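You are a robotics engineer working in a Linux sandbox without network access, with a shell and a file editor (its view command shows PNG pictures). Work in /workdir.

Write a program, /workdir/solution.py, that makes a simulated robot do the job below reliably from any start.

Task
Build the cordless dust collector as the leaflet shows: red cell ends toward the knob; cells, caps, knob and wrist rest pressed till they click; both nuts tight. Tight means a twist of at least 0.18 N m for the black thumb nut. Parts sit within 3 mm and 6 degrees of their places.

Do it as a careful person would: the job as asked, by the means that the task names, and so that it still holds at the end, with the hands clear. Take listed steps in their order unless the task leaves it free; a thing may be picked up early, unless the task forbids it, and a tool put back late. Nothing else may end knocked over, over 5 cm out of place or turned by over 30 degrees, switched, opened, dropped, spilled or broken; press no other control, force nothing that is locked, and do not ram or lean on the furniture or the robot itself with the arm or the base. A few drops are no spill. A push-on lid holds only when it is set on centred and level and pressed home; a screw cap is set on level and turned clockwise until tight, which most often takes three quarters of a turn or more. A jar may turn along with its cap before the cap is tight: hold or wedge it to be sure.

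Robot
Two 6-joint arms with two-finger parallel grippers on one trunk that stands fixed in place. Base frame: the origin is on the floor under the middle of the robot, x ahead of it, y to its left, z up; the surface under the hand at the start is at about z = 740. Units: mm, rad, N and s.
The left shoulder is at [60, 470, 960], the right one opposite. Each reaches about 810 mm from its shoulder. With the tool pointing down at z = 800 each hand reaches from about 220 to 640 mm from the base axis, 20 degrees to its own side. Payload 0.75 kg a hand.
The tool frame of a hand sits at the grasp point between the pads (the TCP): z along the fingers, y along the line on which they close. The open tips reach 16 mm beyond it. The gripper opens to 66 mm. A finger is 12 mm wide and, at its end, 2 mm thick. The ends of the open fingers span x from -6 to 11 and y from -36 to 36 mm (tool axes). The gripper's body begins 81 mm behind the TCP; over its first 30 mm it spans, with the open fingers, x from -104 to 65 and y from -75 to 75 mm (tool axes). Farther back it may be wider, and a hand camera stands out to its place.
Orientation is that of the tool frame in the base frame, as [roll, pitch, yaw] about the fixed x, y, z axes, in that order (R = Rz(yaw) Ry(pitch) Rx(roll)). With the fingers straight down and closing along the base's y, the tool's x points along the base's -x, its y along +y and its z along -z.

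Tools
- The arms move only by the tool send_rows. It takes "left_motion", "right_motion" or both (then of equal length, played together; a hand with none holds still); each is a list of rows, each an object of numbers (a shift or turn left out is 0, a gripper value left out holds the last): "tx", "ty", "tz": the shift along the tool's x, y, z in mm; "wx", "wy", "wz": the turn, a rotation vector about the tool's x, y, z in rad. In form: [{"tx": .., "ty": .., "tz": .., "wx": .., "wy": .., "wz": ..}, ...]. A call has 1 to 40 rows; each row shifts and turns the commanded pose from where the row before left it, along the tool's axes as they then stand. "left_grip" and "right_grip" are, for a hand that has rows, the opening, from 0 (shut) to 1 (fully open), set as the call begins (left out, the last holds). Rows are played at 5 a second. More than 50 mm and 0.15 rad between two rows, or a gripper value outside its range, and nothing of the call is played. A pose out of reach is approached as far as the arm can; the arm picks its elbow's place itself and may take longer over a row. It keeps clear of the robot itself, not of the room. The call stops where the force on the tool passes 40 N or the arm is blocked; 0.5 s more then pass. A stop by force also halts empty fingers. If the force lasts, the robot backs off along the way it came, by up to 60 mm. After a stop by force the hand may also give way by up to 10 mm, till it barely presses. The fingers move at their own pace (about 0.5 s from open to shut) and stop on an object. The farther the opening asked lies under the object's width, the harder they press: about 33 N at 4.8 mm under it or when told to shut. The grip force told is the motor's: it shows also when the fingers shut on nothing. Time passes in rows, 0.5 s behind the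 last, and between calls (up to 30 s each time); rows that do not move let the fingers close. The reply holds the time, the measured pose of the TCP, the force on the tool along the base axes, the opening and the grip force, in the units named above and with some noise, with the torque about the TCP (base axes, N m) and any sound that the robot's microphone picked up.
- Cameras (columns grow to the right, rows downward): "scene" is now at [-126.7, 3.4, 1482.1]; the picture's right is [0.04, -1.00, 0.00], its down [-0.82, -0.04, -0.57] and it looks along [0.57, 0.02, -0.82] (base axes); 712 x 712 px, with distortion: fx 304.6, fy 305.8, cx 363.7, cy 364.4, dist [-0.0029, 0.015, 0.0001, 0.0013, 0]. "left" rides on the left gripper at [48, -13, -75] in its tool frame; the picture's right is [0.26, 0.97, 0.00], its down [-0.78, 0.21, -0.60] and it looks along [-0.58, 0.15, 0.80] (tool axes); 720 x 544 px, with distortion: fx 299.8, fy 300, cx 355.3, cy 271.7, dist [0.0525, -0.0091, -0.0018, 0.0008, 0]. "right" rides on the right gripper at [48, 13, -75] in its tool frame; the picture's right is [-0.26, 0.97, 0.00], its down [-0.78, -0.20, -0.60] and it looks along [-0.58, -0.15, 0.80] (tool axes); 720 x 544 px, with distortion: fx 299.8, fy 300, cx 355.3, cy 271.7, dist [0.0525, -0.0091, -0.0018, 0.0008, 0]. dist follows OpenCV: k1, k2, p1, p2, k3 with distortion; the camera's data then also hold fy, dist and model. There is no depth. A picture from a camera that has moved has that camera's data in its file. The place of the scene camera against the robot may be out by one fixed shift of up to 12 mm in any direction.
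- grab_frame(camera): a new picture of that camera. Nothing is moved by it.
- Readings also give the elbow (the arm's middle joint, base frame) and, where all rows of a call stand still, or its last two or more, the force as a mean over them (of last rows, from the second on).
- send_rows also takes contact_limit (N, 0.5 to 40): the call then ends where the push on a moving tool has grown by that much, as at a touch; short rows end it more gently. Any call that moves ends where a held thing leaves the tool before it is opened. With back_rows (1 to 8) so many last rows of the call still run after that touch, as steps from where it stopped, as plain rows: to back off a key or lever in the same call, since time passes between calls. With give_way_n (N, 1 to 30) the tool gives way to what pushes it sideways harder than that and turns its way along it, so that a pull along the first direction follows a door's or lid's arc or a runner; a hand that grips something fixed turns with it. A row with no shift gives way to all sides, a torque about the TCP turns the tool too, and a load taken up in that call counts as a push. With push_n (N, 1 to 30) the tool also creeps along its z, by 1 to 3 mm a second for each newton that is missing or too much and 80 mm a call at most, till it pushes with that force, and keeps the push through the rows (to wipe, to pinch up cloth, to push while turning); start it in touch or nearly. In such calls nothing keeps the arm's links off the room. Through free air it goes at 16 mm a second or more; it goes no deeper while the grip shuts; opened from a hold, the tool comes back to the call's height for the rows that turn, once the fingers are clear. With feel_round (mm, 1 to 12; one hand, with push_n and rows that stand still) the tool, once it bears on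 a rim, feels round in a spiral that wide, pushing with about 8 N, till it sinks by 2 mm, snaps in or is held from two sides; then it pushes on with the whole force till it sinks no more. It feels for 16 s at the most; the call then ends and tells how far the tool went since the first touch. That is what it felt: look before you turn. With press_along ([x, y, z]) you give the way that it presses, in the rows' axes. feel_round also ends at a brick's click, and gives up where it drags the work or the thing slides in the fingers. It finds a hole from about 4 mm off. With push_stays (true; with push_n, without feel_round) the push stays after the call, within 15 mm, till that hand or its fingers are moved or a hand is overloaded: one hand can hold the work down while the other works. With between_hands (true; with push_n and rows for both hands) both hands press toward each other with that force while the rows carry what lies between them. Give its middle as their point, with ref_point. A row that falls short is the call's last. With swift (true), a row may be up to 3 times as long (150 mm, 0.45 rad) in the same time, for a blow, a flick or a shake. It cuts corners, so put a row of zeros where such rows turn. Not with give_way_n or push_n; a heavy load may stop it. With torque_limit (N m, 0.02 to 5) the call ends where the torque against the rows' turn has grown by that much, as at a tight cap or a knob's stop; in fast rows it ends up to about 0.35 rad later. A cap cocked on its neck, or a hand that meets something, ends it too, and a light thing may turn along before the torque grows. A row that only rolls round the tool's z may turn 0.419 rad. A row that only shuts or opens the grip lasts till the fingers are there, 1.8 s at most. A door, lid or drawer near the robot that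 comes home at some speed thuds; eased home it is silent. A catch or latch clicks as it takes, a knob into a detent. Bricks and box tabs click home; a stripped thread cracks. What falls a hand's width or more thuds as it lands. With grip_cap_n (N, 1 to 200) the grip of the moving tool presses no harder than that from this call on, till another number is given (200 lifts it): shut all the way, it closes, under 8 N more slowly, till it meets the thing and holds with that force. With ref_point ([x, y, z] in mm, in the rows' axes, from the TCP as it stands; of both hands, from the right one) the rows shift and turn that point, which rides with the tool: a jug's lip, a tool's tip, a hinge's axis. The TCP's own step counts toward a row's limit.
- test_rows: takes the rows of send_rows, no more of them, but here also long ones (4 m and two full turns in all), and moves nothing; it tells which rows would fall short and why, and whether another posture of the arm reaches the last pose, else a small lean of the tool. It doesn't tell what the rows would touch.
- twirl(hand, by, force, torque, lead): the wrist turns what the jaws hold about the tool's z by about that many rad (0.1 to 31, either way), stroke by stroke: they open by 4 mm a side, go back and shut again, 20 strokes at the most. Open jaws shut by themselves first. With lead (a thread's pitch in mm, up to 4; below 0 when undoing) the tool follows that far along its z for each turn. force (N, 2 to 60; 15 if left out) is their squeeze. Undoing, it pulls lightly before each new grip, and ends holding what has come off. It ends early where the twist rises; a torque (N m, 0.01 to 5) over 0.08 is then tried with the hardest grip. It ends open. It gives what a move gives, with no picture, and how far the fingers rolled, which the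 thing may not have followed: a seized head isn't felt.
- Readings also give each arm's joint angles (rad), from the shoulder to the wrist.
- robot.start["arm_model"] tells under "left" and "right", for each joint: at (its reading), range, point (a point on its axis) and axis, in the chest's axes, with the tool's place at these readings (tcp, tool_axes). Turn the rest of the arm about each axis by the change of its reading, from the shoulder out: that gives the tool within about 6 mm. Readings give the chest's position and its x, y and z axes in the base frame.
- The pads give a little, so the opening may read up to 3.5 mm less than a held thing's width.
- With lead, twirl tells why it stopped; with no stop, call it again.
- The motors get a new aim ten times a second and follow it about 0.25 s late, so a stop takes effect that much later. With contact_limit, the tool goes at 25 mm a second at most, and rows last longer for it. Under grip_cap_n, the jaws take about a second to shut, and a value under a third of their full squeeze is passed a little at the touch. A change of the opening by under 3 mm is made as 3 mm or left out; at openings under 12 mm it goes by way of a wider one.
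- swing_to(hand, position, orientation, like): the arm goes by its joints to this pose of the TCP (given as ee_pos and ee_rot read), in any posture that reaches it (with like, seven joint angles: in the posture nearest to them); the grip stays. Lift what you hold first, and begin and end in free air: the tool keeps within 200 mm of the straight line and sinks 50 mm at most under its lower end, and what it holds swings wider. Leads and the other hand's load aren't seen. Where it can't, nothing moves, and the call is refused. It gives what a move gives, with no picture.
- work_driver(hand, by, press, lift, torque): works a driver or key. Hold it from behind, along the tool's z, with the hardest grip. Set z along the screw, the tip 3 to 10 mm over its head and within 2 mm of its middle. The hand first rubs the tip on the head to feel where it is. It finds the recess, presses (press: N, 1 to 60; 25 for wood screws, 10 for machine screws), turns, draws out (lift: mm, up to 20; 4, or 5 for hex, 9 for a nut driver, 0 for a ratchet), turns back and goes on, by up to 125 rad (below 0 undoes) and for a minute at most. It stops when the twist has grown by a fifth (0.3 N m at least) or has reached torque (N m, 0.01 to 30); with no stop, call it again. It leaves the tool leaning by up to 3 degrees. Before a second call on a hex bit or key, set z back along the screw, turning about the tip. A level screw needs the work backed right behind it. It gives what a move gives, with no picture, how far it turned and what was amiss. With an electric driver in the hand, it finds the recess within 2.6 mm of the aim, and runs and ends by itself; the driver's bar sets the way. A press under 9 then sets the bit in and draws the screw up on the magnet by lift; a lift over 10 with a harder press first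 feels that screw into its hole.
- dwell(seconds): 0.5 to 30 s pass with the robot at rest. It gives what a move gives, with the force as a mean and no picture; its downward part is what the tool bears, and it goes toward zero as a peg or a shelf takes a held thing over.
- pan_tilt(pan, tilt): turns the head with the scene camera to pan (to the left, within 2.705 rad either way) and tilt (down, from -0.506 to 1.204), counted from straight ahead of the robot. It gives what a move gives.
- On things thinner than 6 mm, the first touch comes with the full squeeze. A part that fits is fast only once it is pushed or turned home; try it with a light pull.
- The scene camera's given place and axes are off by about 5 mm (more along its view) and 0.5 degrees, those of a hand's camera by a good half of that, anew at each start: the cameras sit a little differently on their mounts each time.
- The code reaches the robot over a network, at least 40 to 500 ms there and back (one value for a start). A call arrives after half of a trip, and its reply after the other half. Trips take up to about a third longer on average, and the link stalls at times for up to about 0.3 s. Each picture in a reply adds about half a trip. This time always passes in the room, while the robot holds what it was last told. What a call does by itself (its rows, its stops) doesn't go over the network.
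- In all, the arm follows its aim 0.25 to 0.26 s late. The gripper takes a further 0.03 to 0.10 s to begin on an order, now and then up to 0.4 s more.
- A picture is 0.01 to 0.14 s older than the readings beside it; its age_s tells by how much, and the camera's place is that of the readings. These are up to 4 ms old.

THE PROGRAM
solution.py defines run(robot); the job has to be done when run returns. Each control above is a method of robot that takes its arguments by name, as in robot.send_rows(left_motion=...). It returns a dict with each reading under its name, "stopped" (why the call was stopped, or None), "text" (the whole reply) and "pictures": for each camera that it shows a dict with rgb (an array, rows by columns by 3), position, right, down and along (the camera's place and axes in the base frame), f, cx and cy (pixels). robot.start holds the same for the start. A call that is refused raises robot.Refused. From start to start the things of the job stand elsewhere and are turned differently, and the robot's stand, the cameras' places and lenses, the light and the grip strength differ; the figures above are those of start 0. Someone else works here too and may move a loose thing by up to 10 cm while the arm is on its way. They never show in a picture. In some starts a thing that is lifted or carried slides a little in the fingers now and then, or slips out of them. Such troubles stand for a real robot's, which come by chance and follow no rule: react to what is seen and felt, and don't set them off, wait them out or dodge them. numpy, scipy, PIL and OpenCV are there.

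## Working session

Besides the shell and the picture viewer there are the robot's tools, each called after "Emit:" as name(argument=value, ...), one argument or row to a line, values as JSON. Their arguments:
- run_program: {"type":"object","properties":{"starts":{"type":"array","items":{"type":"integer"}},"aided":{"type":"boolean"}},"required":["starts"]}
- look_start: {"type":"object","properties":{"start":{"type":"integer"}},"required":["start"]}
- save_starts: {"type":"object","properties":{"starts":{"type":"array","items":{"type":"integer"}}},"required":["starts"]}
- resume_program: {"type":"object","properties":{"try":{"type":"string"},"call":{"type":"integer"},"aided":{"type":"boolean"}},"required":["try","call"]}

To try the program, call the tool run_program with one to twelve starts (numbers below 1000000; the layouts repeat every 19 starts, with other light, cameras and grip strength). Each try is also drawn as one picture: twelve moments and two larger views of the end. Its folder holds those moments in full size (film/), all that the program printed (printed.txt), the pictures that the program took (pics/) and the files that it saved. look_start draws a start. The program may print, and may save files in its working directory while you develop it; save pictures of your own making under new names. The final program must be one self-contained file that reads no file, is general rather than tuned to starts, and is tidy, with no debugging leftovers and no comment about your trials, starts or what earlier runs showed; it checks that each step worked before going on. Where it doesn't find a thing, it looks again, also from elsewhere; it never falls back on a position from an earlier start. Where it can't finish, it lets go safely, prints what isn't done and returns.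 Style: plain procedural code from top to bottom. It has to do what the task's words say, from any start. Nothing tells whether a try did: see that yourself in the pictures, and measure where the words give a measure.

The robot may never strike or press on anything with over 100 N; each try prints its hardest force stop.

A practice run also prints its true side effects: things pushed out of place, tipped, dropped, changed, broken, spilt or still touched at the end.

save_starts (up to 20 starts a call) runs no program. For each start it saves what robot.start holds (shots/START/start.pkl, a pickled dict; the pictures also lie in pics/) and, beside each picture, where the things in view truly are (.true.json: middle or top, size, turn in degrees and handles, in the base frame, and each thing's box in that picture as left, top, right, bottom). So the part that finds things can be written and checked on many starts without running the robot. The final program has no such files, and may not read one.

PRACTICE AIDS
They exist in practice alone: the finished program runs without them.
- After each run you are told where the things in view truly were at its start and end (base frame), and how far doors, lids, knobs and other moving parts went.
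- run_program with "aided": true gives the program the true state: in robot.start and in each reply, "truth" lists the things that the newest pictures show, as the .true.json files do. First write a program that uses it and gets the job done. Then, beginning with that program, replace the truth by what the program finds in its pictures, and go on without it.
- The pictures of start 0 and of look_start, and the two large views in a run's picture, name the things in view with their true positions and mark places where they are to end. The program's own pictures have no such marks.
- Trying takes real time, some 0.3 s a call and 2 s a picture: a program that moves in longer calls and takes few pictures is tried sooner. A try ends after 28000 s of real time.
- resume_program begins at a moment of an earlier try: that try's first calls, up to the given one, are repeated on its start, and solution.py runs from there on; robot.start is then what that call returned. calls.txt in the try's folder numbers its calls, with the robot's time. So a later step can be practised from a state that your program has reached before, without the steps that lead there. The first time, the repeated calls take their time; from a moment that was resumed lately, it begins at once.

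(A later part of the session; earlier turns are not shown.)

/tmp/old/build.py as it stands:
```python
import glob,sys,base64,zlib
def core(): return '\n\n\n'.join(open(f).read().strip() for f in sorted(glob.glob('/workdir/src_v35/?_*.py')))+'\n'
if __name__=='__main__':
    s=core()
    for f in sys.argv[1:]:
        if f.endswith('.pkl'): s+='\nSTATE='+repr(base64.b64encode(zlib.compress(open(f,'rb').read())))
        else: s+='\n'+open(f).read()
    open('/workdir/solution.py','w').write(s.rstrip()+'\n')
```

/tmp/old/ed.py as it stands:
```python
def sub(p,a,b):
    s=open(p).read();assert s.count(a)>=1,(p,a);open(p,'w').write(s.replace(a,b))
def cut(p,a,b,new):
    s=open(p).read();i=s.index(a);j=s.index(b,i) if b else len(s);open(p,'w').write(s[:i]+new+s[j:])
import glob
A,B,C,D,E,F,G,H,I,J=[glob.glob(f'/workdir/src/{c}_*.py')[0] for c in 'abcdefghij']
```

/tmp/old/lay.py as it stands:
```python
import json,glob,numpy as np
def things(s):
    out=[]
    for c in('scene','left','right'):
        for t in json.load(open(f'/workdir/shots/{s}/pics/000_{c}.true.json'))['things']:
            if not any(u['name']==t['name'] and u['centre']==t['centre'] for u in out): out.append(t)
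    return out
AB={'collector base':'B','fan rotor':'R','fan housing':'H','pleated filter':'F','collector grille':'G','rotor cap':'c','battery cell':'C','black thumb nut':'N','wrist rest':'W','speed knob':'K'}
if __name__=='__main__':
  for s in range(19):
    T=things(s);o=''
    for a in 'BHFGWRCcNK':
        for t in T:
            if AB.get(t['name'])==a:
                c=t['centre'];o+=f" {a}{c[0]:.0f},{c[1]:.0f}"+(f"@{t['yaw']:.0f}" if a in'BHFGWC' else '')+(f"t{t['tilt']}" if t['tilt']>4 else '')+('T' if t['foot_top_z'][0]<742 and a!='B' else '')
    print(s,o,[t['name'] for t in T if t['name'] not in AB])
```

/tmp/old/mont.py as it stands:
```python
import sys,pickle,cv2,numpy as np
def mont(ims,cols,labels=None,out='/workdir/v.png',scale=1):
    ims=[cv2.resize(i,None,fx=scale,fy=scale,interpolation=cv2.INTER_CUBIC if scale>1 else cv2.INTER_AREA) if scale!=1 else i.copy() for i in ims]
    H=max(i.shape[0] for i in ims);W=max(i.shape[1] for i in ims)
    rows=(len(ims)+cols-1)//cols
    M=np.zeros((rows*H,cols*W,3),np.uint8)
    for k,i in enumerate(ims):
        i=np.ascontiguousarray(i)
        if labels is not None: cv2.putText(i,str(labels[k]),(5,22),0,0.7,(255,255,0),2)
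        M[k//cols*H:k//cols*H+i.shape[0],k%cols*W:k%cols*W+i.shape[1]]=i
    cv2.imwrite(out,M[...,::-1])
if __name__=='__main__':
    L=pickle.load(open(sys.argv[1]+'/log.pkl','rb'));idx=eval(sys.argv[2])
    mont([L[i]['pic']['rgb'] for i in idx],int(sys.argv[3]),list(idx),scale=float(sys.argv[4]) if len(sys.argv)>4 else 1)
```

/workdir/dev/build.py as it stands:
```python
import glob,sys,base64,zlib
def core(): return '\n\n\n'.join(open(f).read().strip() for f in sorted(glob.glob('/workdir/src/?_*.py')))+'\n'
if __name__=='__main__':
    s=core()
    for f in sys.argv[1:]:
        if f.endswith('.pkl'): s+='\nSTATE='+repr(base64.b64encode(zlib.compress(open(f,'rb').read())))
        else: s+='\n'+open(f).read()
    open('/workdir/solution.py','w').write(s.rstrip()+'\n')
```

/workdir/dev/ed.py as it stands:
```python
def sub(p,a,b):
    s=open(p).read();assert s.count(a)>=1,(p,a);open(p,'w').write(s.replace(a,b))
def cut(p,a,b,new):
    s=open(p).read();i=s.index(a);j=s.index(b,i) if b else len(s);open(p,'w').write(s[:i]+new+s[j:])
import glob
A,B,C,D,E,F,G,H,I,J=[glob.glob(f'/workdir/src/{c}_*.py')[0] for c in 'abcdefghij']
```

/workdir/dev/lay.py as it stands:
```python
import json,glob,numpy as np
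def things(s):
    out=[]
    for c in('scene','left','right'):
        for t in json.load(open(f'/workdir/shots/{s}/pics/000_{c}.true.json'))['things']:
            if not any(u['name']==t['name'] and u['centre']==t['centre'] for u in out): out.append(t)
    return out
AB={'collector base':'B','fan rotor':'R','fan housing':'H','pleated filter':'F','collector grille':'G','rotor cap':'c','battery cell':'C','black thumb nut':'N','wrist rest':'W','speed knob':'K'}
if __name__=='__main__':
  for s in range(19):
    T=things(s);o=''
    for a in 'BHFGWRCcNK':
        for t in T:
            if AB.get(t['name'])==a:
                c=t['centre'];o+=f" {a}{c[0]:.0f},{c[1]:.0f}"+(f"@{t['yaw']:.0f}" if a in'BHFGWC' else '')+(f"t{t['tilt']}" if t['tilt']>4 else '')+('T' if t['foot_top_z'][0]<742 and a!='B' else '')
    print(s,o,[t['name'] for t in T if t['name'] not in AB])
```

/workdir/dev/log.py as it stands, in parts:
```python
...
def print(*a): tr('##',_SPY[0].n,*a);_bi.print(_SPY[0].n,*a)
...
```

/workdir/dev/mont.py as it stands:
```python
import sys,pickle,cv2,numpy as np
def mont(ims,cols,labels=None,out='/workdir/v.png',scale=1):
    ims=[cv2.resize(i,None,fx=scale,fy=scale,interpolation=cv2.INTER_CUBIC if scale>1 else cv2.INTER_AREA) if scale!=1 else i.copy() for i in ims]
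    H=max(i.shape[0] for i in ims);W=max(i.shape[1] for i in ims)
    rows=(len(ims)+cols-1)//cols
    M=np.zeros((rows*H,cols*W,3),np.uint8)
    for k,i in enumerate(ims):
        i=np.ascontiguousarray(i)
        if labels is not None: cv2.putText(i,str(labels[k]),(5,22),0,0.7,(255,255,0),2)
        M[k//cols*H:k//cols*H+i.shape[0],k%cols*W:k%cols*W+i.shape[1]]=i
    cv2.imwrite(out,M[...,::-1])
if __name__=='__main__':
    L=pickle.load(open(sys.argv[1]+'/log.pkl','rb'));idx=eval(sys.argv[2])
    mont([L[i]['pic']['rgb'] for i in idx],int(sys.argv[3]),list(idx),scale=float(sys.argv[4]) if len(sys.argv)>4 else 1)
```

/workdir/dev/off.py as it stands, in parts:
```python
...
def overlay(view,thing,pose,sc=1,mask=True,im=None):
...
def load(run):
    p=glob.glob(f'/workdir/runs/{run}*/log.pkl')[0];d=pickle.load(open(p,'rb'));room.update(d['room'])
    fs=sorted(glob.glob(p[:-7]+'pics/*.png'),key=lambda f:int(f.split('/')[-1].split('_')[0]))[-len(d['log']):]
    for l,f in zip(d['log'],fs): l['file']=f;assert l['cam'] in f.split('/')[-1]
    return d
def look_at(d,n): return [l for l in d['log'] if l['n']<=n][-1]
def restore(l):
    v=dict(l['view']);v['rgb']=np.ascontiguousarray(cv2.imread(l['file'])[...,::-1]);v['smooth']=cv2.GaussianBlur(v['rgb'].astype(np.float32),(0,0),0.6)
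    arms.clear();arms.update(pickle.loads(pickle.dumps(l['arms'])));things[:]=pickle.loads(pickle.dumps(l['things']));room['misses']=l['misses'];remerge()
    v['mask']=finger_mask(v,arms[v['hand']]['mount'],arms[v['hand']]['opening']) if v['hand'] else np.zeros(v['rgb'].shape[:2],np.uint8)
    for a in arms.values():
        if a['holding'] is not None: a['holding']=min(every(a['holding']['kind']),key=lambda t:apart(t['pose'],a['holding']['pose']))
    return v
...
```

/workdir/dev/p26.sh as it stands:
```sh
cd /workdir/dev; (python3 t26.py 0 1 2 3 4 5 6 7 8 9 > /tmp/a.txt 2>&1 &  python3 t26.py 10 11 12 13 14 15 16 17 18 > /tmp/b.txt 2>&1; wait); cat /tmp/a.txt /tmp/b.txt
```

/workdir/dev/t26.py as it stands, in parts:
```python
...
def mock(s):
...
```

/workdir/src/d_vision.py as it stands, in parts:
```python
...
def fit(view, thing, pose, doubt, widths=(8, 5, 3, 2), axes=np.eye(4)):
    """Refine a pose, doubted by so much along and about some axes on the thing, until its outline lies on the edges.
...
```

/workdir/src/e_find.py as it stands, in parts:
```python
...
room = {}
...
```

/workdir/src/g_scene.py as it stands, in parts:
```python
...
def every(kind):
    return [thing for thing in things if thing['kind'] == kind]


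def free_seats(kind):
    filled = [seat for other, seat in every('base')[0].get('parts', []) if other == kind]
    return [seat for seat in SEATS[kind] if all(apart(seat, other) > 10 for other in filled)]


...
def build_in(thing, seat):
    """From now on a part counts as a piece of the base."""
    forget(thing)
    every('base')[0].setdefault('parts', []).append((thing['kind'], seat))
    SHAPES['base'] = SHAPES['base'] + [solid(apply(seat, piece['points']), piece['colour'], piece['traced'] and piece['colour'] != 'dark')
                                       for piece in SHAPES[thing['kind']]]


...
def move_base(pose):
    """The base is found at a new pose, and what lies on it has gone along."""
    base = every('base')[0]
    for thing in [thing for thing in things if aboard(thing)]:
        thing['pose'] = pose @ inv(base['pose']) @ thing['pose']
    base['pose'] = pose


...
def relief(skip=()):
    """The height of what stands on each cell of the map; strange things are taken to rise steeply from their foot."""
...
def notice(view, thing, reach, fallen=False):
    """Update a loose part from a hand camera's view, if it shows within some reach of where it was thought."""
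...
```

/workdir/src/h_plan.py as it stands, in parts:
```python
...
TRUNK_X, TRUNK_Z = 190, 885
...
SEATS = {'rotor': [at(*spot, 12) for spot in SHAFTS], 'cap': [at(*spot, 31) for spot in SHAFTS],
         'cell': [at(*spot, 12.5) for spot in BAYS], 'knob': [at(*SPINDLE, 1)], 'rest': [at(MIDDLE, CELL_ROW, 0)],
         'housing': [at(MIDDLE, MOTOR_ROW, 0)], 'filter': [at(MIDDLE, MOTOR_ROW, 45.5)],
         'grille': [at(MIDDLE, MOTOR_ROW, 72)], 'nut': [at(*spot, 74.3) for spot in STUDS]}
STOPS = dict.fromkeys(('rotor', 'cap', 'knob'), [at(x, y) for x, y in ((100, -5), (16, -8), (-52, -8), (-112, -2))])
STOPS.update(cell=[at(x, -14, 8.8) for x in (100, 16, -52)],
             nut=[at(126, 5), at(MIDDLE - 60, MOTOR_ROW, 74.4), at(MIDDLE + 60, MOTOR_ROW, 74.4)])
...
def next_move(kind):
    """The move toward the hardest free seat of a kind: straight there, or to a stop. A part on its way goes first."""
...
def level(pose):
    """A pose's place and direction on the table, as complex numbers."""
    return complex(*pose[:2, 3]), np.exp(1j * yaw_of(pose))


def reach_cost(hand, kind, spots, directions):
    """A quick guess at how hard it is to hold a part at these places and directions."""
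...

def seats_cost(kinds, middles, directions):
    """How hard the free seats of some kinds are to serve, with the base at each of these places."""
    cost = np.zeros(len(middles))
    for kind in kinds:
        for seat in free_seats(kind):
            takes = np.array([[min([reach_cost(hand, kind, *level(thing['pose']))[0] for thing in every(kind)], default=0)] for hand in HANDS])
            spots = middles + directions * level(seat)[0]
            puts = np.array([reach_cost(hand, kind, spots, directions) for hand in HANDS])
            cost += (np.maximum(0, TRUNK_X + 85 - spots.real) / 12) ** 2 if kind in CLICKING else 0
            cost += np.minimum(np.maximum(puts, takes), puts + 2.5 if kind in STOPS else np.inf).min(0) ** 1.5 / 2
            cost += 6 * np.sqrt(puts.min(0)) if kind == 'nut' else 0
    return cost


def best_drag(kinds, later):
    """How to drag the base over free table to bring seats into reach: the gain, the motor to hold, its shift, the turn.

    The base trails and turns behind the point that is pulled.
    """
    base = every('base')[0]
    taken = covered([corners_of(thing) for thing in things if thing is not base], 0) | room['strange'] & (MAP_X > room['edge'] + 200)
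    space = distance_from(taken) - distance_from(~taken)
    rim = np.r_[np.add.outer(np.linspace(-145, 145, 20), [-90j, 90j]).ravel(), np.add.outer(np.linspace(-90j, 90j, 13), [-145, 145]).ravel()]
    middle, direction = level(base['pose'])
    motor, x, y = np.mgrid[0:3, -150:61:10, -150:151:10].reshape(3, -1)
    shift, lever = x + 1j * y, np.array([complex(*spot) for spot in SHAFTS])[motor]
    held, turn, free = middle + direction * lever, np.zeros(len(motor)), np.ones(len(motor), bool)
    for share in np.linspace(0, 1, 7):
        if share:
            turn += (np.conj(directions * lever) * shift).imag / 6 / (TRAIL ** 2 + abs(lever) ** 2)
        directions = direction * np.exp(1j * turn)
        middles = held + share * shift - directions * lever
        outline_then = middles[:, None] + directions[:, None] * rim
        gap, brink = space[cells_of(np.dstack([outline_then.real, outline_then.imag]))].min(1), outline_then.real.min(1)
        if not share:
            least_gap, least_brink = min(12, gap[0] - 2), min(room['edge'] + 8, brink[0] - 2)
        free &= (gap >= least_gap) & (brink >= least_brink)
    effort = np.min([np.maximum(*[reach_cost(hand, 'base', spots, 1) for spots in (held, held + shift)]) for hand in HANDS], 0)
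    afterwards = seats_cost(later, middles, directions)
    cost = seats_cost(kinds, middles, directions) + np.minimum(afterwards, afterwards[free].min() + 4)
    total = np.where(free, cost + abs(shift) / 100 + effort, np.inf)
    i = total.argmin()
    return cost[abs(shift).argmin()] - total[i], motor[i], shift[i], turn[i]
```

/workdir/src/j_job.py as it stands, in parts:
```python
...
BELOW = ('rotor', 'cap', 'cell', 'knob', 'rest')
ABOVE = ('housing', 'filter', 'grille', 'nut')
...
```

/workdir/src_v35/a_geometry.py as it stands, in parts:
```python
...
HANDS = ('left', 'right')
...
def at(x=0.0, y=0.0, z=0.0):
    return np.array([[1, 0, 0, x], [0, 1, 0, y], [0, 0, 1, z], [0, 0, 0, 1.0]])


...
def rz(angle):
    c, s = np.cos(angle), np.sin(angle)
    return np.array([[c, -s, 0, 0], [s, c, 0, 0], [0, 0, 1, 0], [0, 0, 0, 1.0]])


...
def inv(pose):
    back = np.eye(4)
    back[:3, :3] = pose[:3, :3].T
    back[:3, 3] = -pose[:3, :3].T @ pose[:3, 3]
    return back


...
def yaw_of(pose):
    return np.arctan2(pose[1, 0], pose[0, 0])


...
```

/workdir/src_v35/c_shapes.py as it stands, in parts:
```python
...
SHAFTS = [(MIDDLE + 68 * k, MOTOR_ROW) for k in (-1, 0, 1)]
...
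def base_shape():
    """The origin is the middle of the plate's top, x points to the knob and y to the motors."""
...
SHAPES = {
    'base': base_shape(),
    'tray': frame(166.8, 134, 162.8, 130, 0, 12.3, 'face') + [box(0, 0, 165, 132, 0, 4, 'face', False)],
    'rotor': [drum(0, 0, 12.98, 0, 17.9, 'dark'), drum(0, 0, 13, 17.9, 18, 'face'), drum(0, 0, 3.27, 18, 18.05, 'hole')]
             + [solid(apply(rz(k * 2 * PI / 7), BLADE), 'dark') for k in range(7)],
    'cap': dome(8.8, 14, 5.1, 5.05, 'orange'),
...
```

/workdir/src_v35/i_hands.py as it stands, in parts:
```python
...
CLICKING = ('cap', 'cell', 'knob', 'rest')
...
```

```bash
cd /workdir/dev; cat > e54.py <<'E'
from ed import *
cut(H,"def seats_cost(","def best_drag",'''def seats_cost(kinds, middles, directions):
    """How hard the free seats of some kinds are to serve, straight or by a stop, with the base at each of these places."""
    def reaching(kind, place):
        return np.array([reach_cost(hand, kind, middles + directions * level(place)[0], directions) for hand in HANDS])

    cost = np.zeros(len(middles))
    for kind in kinds:
        takes = np.array([[np.median([reach_cost(hand, kind, *level(thing['pose'])) for thing in every(kind)] or 0)] for hand in HANDS])
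        stops = [reaching(kind, stop) for stop in STOPS.get(kind, ())]
        for seat in free_seats(kind):
            puts = reaching(kind, seat)
            ways = [np.maximum(takes, stop).min(0) + np.maximum(stop, puts).min(0) + 2 for stop in stops]
            cost += np.min([np.maximum(takes, puts).min(0)] + ways, 0) ** 1.5 / 2
            cost += 6 * np.sqrt(puts.min(0)) if kind == 'nut' else 0
            cost += (np.maximum(0, TRUNK_X + 80 - (middles + directions * level(seat)[0]).real) / 15) ** 2 if kind in CLICKING else 0
    return cost


''')
sub(H,"cell=[at(x, -14, 8.8) for x in (100, 16, -52)]","cell=[at(x, y, 8.8) for x, y in ((118, -8), (16, -14), (-52, -14))]")
E
python3 e54.py; bash p26.sh
```

```text
0 yaw-88 [m1 -90,0 7d g14] rot r8> l0 r21 r8 cap r0> l8 r21 r8 cel r21 r8 r0 kno r0 res r8 hou l0 fil l0 gri l0 nut r8> l0<l0:5.7> r-8<r0:5.7> 3s
1 yaw-6 [m1 -40,-70 10d g11] rot r15 r8 r0 cap r15 r8 r0 cel r0 r0 r0 kno r15(23) res r0 [m2 0,90 12d g4] hou l0 fil l0 gri l0 nut r8> l15<l8:2.0> r0<l0:5.7> 2s
2 yaw-174 [m2 -20,-70 6d g145] rot r21 r8 r0 cap r21 r8 r0 cel r8> l0 r-27 r8 kno r0 res r-21 [m1 10,60 7d g7] hou l0 fil l0 gri l0 nut r8> l15<l15:2.1> r0<l0:5.7> 2s
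3 yaw5 [m2 -30,-60 -5d g13] rot r21 r15 r27 cap r21 r15 r8 cel r0 r0 r0 kno r15 res r0 hou l0 fil l0 gri l0 nut r27<l0:5.7> r0<l0:5.7> 2s
4 yaw-169 [m2 -10,-70 7d g12] rot r15 r15 r21 cap r15 r0 r0 cel r27 r8 r0 kno r0 res r8 [m2 -30,110 -19d g808] hou l-15 fil l-21 gri l-21 nut r27<r32:1.5> r0<l0:5.7> 1s
5 yaw7 [m2 -40,-90 -8d g75] rot r0> l8 r21 r32 cap r32 r21 r15 cel r-15 r0 r0 kno r-27(4) res r0 hou l0 fil l0 gri l0 nut r15> l15<l15:2.2> r8<l0:5.7> 3s
6 yaw-86 [m2 -80,-10 -14d g45] [m0 -60,0 12d g9] rot r8> l0 r15> l0 r42(4) cap r8> l0 r8> l0 r27 cel l32 r-27 r8 kno r0 res r21 hou l0 fil l0 gri l0 nut r27(5)> l0<l0:5.7> r15<l0:5.7> 5s
7 yaw-89 [m1 -60,0 4d g6] rot r15 r0 r8 cap r15 r0 r0 cel r0 r0 r0 kno r0 res r0 hou l15 fil l-15 gri l-15 nut r27<l0:5.7> r0<r0:5.7> 1s
8 yaw-163 [m1 -40,-50 -10d g19] rot r27 r15 r27 cap l27 r15 r8 cel l-21 r8(5)> l8 r8(5)> l8 kno r-8> l0 res l21 [m0 30,90 22d g2] hou l0 fil l0 gri l0 nut r27(4)> l8<l0:5.7> r15<l0:5.7> 2s
9 yaw-175 [m2 -10,-50 5d g11] [m0 -10,-30 -7d g2] rot r8 r0 r21 cap r8 r0 r0 cel r-27 r15 r0 kno r0 res r15 [m2 0,120 -20d g232] hou l15 fil l15 gri l-15 nut r27<r32:1.7> r8<r0:5.7> 1s
10 yaw-1 [m2 -50,-50 -2d g28] rot r21 r8 r32 cap r21 r8 r0 cel r8 r0 r0 kno r-21 res r0 hou l42(6) fil l-27 gri l-27 nut r32<r32:1.2> r0<l0:5.7> 1s
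11 yaw91 [m1 -50,0 -3d g45] rot r21 r15 r21 cap r21 r8 r8 cel r8(5)> l15 r-21 r8 kno r8(6)> l15 res r15 hou l0 fil l0 gri l0 nut r32<l0:5.7> r0<r0:5.7> 2s
12 yaw4 rot r21 r8 r21 cap r21 r8 r0 cel r8 r0 r0 kno r-21 res r0 [m2 0,80 11d g4] hou l0 fil l0 gri l0 nut r15> l8<l8:2.5> r8<r0:5.7> 1s
13 yaw-90 [m1 -110,0 8d g20] rot r0> l0 r27 r15 cap r0> l0 r27 r15 cel r32 r15 r0 kno r0 res r15 hou l0 fil l0 gri l0 nut r15> l0<l0:5.7> r8<r0:5.7> 3s
14 yaw-91 [m1 -80,0 5d g7] rot r27 r15 r0 cap r27 r15 r0 cel r15 r0 r0 kno r0 res r0 hou l0 fil l0 gri l0 nut r0> l8<l0:5.7> r0<r0:5.7> 2s
15 yaw-90 [m1 -90,10 8d g5] rot r8 r0 r0 cap r8 r0 r0 cel r0 r0 r0 kno r0 res r0 hou l8 fil l8 gri l8 nut r21<l0:5.7> r0<r0:5.7> 1s
16 yaw-93 [m1 -110,0 7d g9] rot r15 r0 r0 cap r15 r0 r0 cel r8 r0 r0 kno r0 res r0 hou l0 fil l0 gri l0 nut r27<l0:5.7> r0<r0:5.7> 1s
17 yaw-24 [m0 -90,-80 27d g121] rot r27 r15 r21 cap r27 r15 r8 cel r-8 r0 r0 kno r21 res r0 hou l0 fil l0 gri l0 nut r8> l0<l0:5.7> r8<l0:5.7> 2s
18 yaw90 [m1 -70,0 -4d g11] rot r8 r21 r27 cap r8 r0 r0 cel r-21 r0 r0 kno r8> l0 res r8 hou l0 fil l8 gri l8 nut r15<l0:5.7> r0<r0:5.7> 2s
```

```bash
cd /workdir/dev; python3 lay.py | sed -n '11p'; cat > t55.py <<'E'
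from t26 import *
s=int(sys.argv[1]);SHAPES['base']=base_shape();mock(s);base=every('base')[0];ims=[]
def pic():
    h=relief();im=np.clip((h-730)*4,0,255).astype(np.uint8)[::-1,::-1];ims.append(np.ascontiguousarray(im))
pic()
gain,m,sh,turn=best_drag(BELOW,ABOVE);h=base['pose']@at(*SHAFTS[m]);move_base(at(sh.real,sh.imag)@h@rz(turn)@inv(at(*SHAFTS[m])))
print(base['pose'][:3,3],np.degrees(yaw_of(base['pose'])),room['edge'])
for k in BELOW:
    for t,seat in zip(every(k),free_seats(k)): build_in(t,seat)
pic();print(best_drag(ABOVE,()),[seats_cost([k],*[np.array([x]) for x in level(base['pose'])]) for k in ABOVE])
cv2.imwrite('/workdir/v.png',np.vstack(ims))
E
python3 t55.py 10
```

```text
10  B533,-11@-1 H652,250@-94 F540,258@-94 G433,265@-94 W412,-360@-90 R746,-387T R649,-306 R647,-447 C500,-272@-90 C500,-360@-90 C500,-448@-90 c572,-252 c572,-295 c572,-338 N572,-382 N549,-438 []
[481.68 -59.22 760.  ] -2.982521669657149 324
(np.float64(0.11529971452409171), np.int64(0), np.complex128(10+20j), np.float64(-0.09044873481029934)) [array([6.62]), array([2.26]), array([2.26]), array([14.66])]
```

View /workdir/v.png

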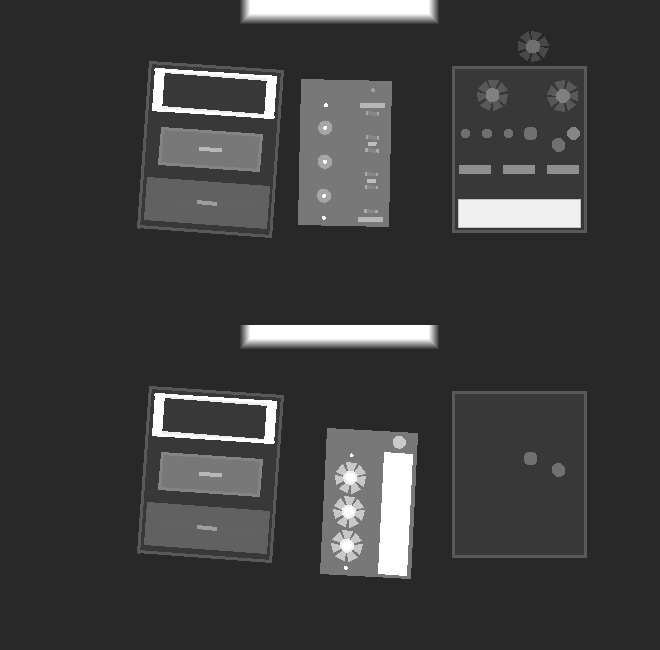

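```bash
cd /workdir/dev; cat >> t55.py <<'E'
import inspect,off
src=open('/workdir/src/h_plan.py').read();src=src[src.index('def best_drag'):].replace("    i = total.argmin()\n","""    i = total.argmin()
    for j in np.nonzero((abs(shift.real-10)<1)&(shift.imag>=0)&(shift.imag<=90))[0]: print(motor[j],shift[j],round(np.degrees(turn[j])),free[j],round(gap[j]),round(brink[j]),round(cost[j],1),round(effort[j],1))
    print(least_gap,least_brink)
""")
exec(src,off.__dict__);off.best_drag(ABOVE,())
E
python3 t55.py 10
```

```text
[481.68 -59.22 760.  ] -2.982521669657149 324
(np.float64(0.11529971452409171), np.int64(0), np.complex128(10+20j), np.float64(-0.09044873481029934)) [array([6.62]), array([2.26]), array([2.26]), array([14.66])]
0 (10+0j) -1 True 66 340 27.8 0.1
0 (10+10j) -3 True 68 335 26.1 0.1
0 (10+20j) -5 True 70 331 25.2 0.2
0 (10+30j) -7 False 63 327 24.8 0.2
0 (10+40j) -9 False 50 323 24.9 0.2
0 (10+50j) -11 False 38 319 25.1 0.2
0 (10+60j) -13 False 26 316 25.1 0.2
0 (10+70j) -15 False 16 312 25.5 0.2
0 (10+80j) -16 False 4 309 25.1 0.2
0 (10+90j) -18 False -8 306 25.0 0.2
1 (10+0j) -1 True 66 339 27.6 0.6
1 (10+10j) -2 True 74 338 27.0 0.8
1 (10+20j) -3 True 73 337 27.0 0.9
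1 (10+30j) -3 True 62 336 27.6 1.2
1 (10+40j) -4 True 52 335 27.8 1.2
1 (10+50j) -4 True 40 334 28.9 1.2
1 (10+60j) -5 True 29 333 27.8 1.2
1 (10+70j) -5 True 19 332 26.8 1.2
1 (10+80j) -5 False 8 331 26.4 1.2
1 (10+90j) -6 False -4 330 26.1 1.2
2 (10+0j) -1 True 68 340 27.7 2.2
2 (10+10j) 0 True 80 343 28.5 2.3
2 (10+20j) 2 True 70 347 29.1 2.9
2 (10+30j) 4 True 56 348 29.6 3.1
2 (10+40j) 5 True 44 347 29.1 3.3
2 (10+50j) 7 True 32 346 27.5 3.3
2 (10+60j) 8 True 20 345 25.2 3.3
2 (10+70j) 9 False 8 344 24.5 3.3
2 (10+80j) 11 False -6 344 22.6 3.3
2 (10+90j) 12 False -17 343 21.9 3.3
12 330.19054629197564
```

```bash
cd /workdir/dev; python3 - <<'E'
from ed import *
sub(H,"cost += 6 * np.sqrt(puts.min(0)) if kind == 'nut' else 0","cost += 4 * np.sqrt(puts.min(0)) if kind == 'nut' else puts.min(0) * (kind == 'housing')")
sub(H,"cost + abs(shift) / 100 + effort,","cost + abs(shift) / 100 + effort / 2,")
E
bash p26.sh
```

```text
0 yaw-88 [m1 -90,0 7d g14] rot r8> l0 r21 r8 cap r0> l8 r21 r8 cel r21 r8 r0 kno r0 res r8 hou l0 fil l0 gri l0 nut r8> l0<l0:5.7> r-8<r0:5.7> 2s
1 yaw-6 [m1 -40,-60 9d g12] rot r15 r8 r0 cap r15 r8 r0 cel r0 r0 r0 kno r15(24) res r0 [m2 0,70 10d g2] hou l0 fil l0 gri l0 nut r8> l15<l15:2.2> r0<l0:5.7> 2s
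2 yaw-174 [m2 -20,-70 6d g145] rot r21 r8 r0 cap r21 r8 r0 cel r8> l0 r-27 r8 kno r0 res r-21 [m1 10,60 7d g6] hou l0 fil l0 gri l0 nut r8> l15<l15:2.1> r0<l0:5.7> 2s
3 yaw5 [m2 -20,-90 -11d g13] rot r15 r8 r27 cap r15 r8 r0 cel r0 r0 r0 kno r8 res r0 hou l0 fil l0 gri l0 nut r21<l15:2.0> r0<l0:5.7> 2s
4 yaw-169 [m2 -10,-70 7d g12] rot r15 r15 r21 cap r15 r0 r0 cel r27 r8 r0 kno r0 res r8 [m2 -30,110 -19d g808] hou l-15 fil l-21 gri l-21 nut r27<r32:1.5> r0<l0:5.7> 1s
5 yaw7 [m2 -40,-90 -8d g76] rot r0> l8 r21 r32 cap r32 r21 r15 cel r-15 r0 r0 kno r-27(4) res r0 hou l0 fil l0 gri l0 nut r15> l15<l15:2.2> r8<l0:5.7> 2s
6 yaw-86 [m2 -80,-10 -14d g46] [m0 -60,0 12d g9] rot r8> l0 r15> l0 r42(4) cap r8> l0 r8> l0 r27 cel l32 r-27 r8 kno r0 res r21 hou l0 fil l0 gri l0 nut r27(5)> l0<l0:5.7> r15<l0:5.7> 4s
7 yaw-89 [m1 -60,0 4d g6] rot r15 r0 r8 cap r15 r0 r0 cel r0 r0 r0 kno r0 res r0 hou l15 fil l-15 gri l-15 nut r27<l0:5.7> r0<r0:5.7> 1s
8 yaw-163 [m1 -40,-50 -10d g19] rot r27 r15 r27 cap l27 r15 r8 cel l-21 r8(5)> l8 r8(5)> l8 kno r-8> l0 res l21 hou l0 fil l0 gri l0 nut r8> l15<l15:2.2> r0<r0:5.7> 2s
9 yaw-175 [m2 -10,-50 5d g11] [m0 -10,-30 -7d g3] rot r8 r0 r21 cap r8 r0 r0 cel r-27 r15 r0 kno r0 res r15 [m2 0,120 -20d g232] hou l15 fil l15 gri l-15 nut r27<r32:1.7> r8<r0:5.7> 1s
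10 yaw-1 [m2 -50,-50 -2d g30] rot r21 r8 r32 cap r21 r8 r0 cel r8 r0 r0 kno r-21 res r0 hou l42(6) fil l-27 gri l-27 nut r32<r32:1.2> r0<l0:5.7> 1s
11 yaw91 [m1 -50,0 -3d g46] rot r21 r15 r21 cap r21 r8 r8 cel r8(5)> l15 r-21 r8 kno r8(6)> l15 res r15 hou l0 fil l0 gri l0 nut r32<l0:5.7> r0<r0:5.7> 2s
12 yaw4 [m2 -10,-40 -5d g3] rot r15 r0 r21 cap r15 r0 r0 cel r0 r0 r0 kno r8 res r0 hou l8 fil l-15 gri l-15 nut r21<r21:1.5> r0<l0:5.7> 1s
13 yaw-90 [m1 -110,0 8d g20] rot r0> l0 r27 r15 cap r0> l0 r27 r15 cel r32 r15 r0 kno r0 res r15 hou l0 fil l0 gri l0 nut r15> l0<l0:5.7> r8<r0:5.7> 3s
14 yaw-91 [m1 -80,0 5d g7] rot r27 r15 r0 cap r27 r15 r0 cel r15 r0 r0 kno r0 res r0 hou l0 fil l0 gri l0 nut r0> l8<l0:5.7> r0<r0:5.7> 2s
15 yaw-90 [m1 -90,10 8d g5] rot r8 r0 r0 cap r8 r0 r0 cel r0 r0 r0 kno r0 res r0 hou l8 fil l8 gri l8 nut r21<l0:5.7> r0<r0:5.7> 1s
16 yaw-93 [m1 -110,0 7d g10] rot r15 r0 r0 cap r15 r0 r0 cel r8 r0 r0 kno r0 res r0 hou l0 fil l0 gri l0 nut r27<l0:5.7> r0<r0:5.7> 1s
17 yaw-24 [m0 -90,-80 27d g121] rot r27 r15 r21 cap r27 r15 r8 cel r-8 r0 r0 kno r21 res r0 hou l0 fil l0 gri l0 nut r8> l0<l0:5.7> r8<l0:5.7> 2s
18 yaw90 [m1 -70,0 -4d g11] rot r8 r21 r27 cap r8 r0 r0 cel r-21 r0 r0 kno r8> l0 res r8 hou l0 fil l8 gri l8 nut r15<l0:5.7> r0<r0:5.7> 1s
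```

```bash
cd /workdir/dev; cat > t55.py <<'E'
from t26 import *
s=int(sys.argv[1]);SHAPES['base']=base_shape();mock(s);base=every('base')[0]
gain,m,sh,turn=best_drag(BELOW,ABOVE);h=base['pose']@at(*SHAFTS[m]);move_base(at(sh.real,sh.imag)@h@rz(turn)@inv(at(*SHAFTS[m])))
for k in BELOW:
    for t,seat in zip(every(k),free_seats(k)): build_in(t,seat)
P=base['pose']
for dy,turn in ((0,0),(30,0),(60,0),(70,-5),(60,8)):
    Q=at(5,dy)@P@rz(np.radians(turn));base['pose']=Q
    print(dy,turn,[seats_cost([k],*[np.array([x]) for x in level(Q)]).round(1) for k in ABOVE],[ [reach_cost(h,k,level(Q@SEATS[k][0])[0],level(Q)[1]).round(1) for h in HANDS] for k in ('housing','filter')],round(next_move('housing')['cost'],1))
print([reach_cost(h,'housing',*level(every('housing')[0]['pose'])) for h in HANDS])
E
python3 t55.py 10
```

```text
0 0 [array([7.2]), array([2.6]), array([2.6]), array([11.4])] [[array([1.8]), array([0.6])], [array([3.]), array([1.3])]] 6.3
30 0 [array([7.4]), array([0.7]), array([0.7]), array([14.5])] [[array([0.8]), array([1.8])], [array([1.3]), array([3.4])]] 3.6
60 0 [array([6.9]), array([0.2]), array([0.2]), array([14.6])] [[array([0.2]), array([4.3])], [array([0.5]), array([7.8])]] 2.1
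70 -5 [array([6.7]), array([0.1]), array([0.1]), array([15.8])] [[array([0.1]), array([8.3])], [array([0.2]), array([16.4])]] 1.4
60 8 [array([6.7]), array([0.2]), array([0.2]), array([11.9])] [[array([0.1]), array([2.7])], [array([0.5]), array([4.2])]] 2.5
[array([5.6]), array([338.51])]
```

```bash
cd /workdir/dev; python3 - <<'E'
from ed import *
sub(H,"ways = [np.maximum(takes, stop).min(0) + np.maximum(stop, puts).min(0) + 2 for stop in stops]","ways = [np.hypot(takes, stop).min(0) + np.hypot(stop, puts).min(0) + 2 for stop in stops]")
sub(H,"cost += np.min([np.maximum(takes, puts).min(0)] + ways, 0) ** 1.5 / 2","cost += np.min([(takes + puts).min(0)] + ways, 0) ** 1.5 / 2")
sub(H,"np.hypot(takes, stop).min(0) + np.hypot(stop, puts).min(0)","(takes + stop).min(0) + (stop + puts).min(0)")
sub(H," else puts.min(0) * (kind == 'housing')"," else 0")
E
bash p26.sh
```

```text
0 yaw-88 [m1 -90,0 7d g14] rot r8> l0 r21 r8 cap r0> l8 r21 r8 cel r21 r8 r0 kno r0 res r8 hou l0 fil l0 gri l0 nut r8> l0<l0:5.7> r-8<r0:5.7> 2s
1 yaw-6 [m1 -40,-60 9d g12] rot r15 r8 r0 cap r15 r8 r0 cel r0 r0 r0 kno r15(24) res r0 [m2 0,70 10d g2] hou l0 fil l0 gri l0 nut r8> l15<l15:2.2> r0<l0:5.7> 1s
2 yaw-174 [m2 -20,-70 6d g145] rot r21 r8 r0 cap r21 r8 r0 cel r8> l0 r-27 r8 kno r0 res r-21 [m1 10,60 7d g6] hou l0 fil l0 gri l0 nut r8> l15<l15:2.1> r0<l0:5.7> 2s
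3 yaw5 [m2 -20,-90 -11d g14] rot r15 r8 r27 cap r15 r8 r0 cel r0 r0 r0 kno r8 res r0 hou l0 fil l0 gri l0 nut r21<l15:2.0> r0<l0:5.7> 2s
4 yaw-169 [m2 -10,-70 7d g13] rot r15 r15 r21 cap r15 r0 r0 cel r27 r8 r0 kno r0 res r8 [m2 -30,110 -19d g808] hou l-15 fil l-21 gri l-21 nut r27<r32:1.5> r0<l0:5.7> 1s
5 yaw7 [m2 -40,-90 -8d g79] rot r0> l8 r21 r32 cap r32 r21 r15 cel r-15 r0 r0 kno r-27(4) res r0 hou l0 fil l0 gri l0 nut r15> l15<l15:2.2> r8<l0:5.7> 2s
6 yaw-86 [m2 -80,-10 -14d g49] [m0 -60,0 12d g11] rot r8> l0 r15> l0 r42(4) cap r8> l0 r8> l0 r27 cel l32 r-27 r8 kno r0 res r21 hou l0 fil l0 gri l0 nut r27(5)> l0<l0:5.7> r15<l0:5.7> 4s
7 yaw-89 [m1 -60,0 4d g6] rot r15 r0 r8 cap r15 r0 r0 cel r0 r0 r0 kno r0 res r0 hou l15 fil l-15 gri l-15 nut r27<l0:5.7> r0<r0:5.7> 1s
8 yaw-163 [m1 -40,-50 -10d g19] rot r27 r15 r27 cap l27 r15 r8 cel l-21 r8(5)> l8 r8(5)> l8 kno r-8> l0 res l21 hou l0 fil l0 gri l0 nut r8> l15<l15:2.2> r0<r0:5.7> 2s
9 yaw-175 [m2 -10,-50 5d g11] [m0 -10,-30 -7d g3] rot r8 r0 r21 cap r8 r0 r0 cel r-27 r15 r0 kno r0 res r15 [m2 0,120 -20d g233] hou l15 fil l15 gri l-15 nut r27<r32:1.7> r8<r0:5.7> 1s
10 yaw-1 [m1 -40,-90 12d g32] rot r21 r8 r32 cap r21 r8 r0 cel r8 r0 r0 kno r27 res r0 [m1 -10,100 -7d g149] hou l0 fil l8 gri l-8 nut r15(5)> l27<l27:1.3> r8<l0:5.7> 1s
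11 yaw91 [m1 -50,0 -3d g54] rot r21 r15 r21 cap r21 r8 r8 cel r8(5)> l15 r-21 r8 kno r8(6)> l15 res r15 hou l0 fil l0 gri l0 nut r32<l0:5.7> r0<r0:5.7> 2s
12 yaw4 [m2 -10,-40 -5d g3] rot r15 r0 r21 cap r15 r0 r0 cel r0 r0 r0 kno r8 res r0 hou l8 fil l-15 gri l-15 nut r21<r21:1.5> r0<l0:5.7> 1s
13 yaw-90 [m1 -110,0 8d g21] rot r0> l0 r27 r15 cap r0> l0 r27 r15 cel r32 r15 r0 kno r0 res r15 hou l0 fil l0 gri l0 nut r15> l0<l0:5.7> r8<r0:5.7> 3s
14 yaw-91 [m1 -80,0 5d g7] rot r27 r15 r0 cap r27 r15 r0 cel r15 r0 r0 kno r0 res r0 hou l0 fil l0 gri l0 nut r0> l8<l0:5.7> r0<r0:5.7> 2s
15 yaw-90 [m1 -90,10 8d g5] rot r8 r0 r0 cap r8 r0 r0 cel r0 r0 r0 kno r0 res r0 hou l8 fil l8 gri l8 nut r21<l0:5.7> r0<r0:5.7> 1s
16 yaw-93 [m1 -110,0 7d g10] rot r15 r0 r0 cap r15 r0 r0 cel r8 r0 r0 kno r0 res r0 hou l0 fil l0 gri l0 nut r27<l0:5.7> r0<r0:5.7> 1s
17 yaw-24 [m0 -90,-80 27d g121] rot r27 r15 r21 cap r27 r15 r8 cel r-8 r0 r0 kno r21 res r0 hou l0 fil l0 gri l0 nut r8> l0<l0:5.7> r8<l0:5.7> 2s
18 yaw90 [m1 -70,0 -4d g14] rot r8 r21 r27 cap r8 r0 r0 cel r-21 r0 r0 kno r8> l0 res r8 hou l0 fil l8 gri l8 nut r15<l0:5.7> r0<r0:5.7> 1s
```

```bash
cd /workdir/dev; cat > t56.py <<'E'
from off import *
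d=load('035_start43');ims=[]
for n in (523,529,535,541):
    l=look_at(d,n);v=restore(l);t=every('grille')[0];p0=t['pose'];t0=time.time()
    ok=notice(v,t,20,fallen=True);r=fit(v,t,t['pose'],[.01]*3+[1e-4]*3,(2,))
    print(n,ok,p0[:3,3],np.degrees(yaw_of(p0)),'->',t['pose'][:3,3],np.degrees(yaw_of(t['pose'])),np.degrees(np.arccos(t['pose'][2,2])),r['share'],r['count'],round(time.time()-t0,1))
    ims.append(overlay(v,t,t['pose']))
cv2.imwrite('/workdir/v.png',np.vstack([np.hstack(ims[:2]),np.hstack(ims[2:])])[...,::-1])
E
python3 t56.py
```

```text
523 False [418.48 149.11 760.  ] -178.53051569430568 -> [418.48 149.11 760.  ] -178.53051569430568 0.0 0.26 26 4.8
529 True [426. 204. 740.] 16.0 -> [432.17 203.79 751.14] 13.923030127112497 15.00748189182749 0.9502487562189055 382 3.2
535 True [438. 206. 740.] 16.0 -> [432.56 203.39 751.3 ] 13.921630515686614 15.08402942439066 0.9282178217821783 375 3.5
541 False [414. 200. 740.] 16.0 -> [414. 200. 740.] 16.0 0.0 0.20813397129186603 87 3.7
```

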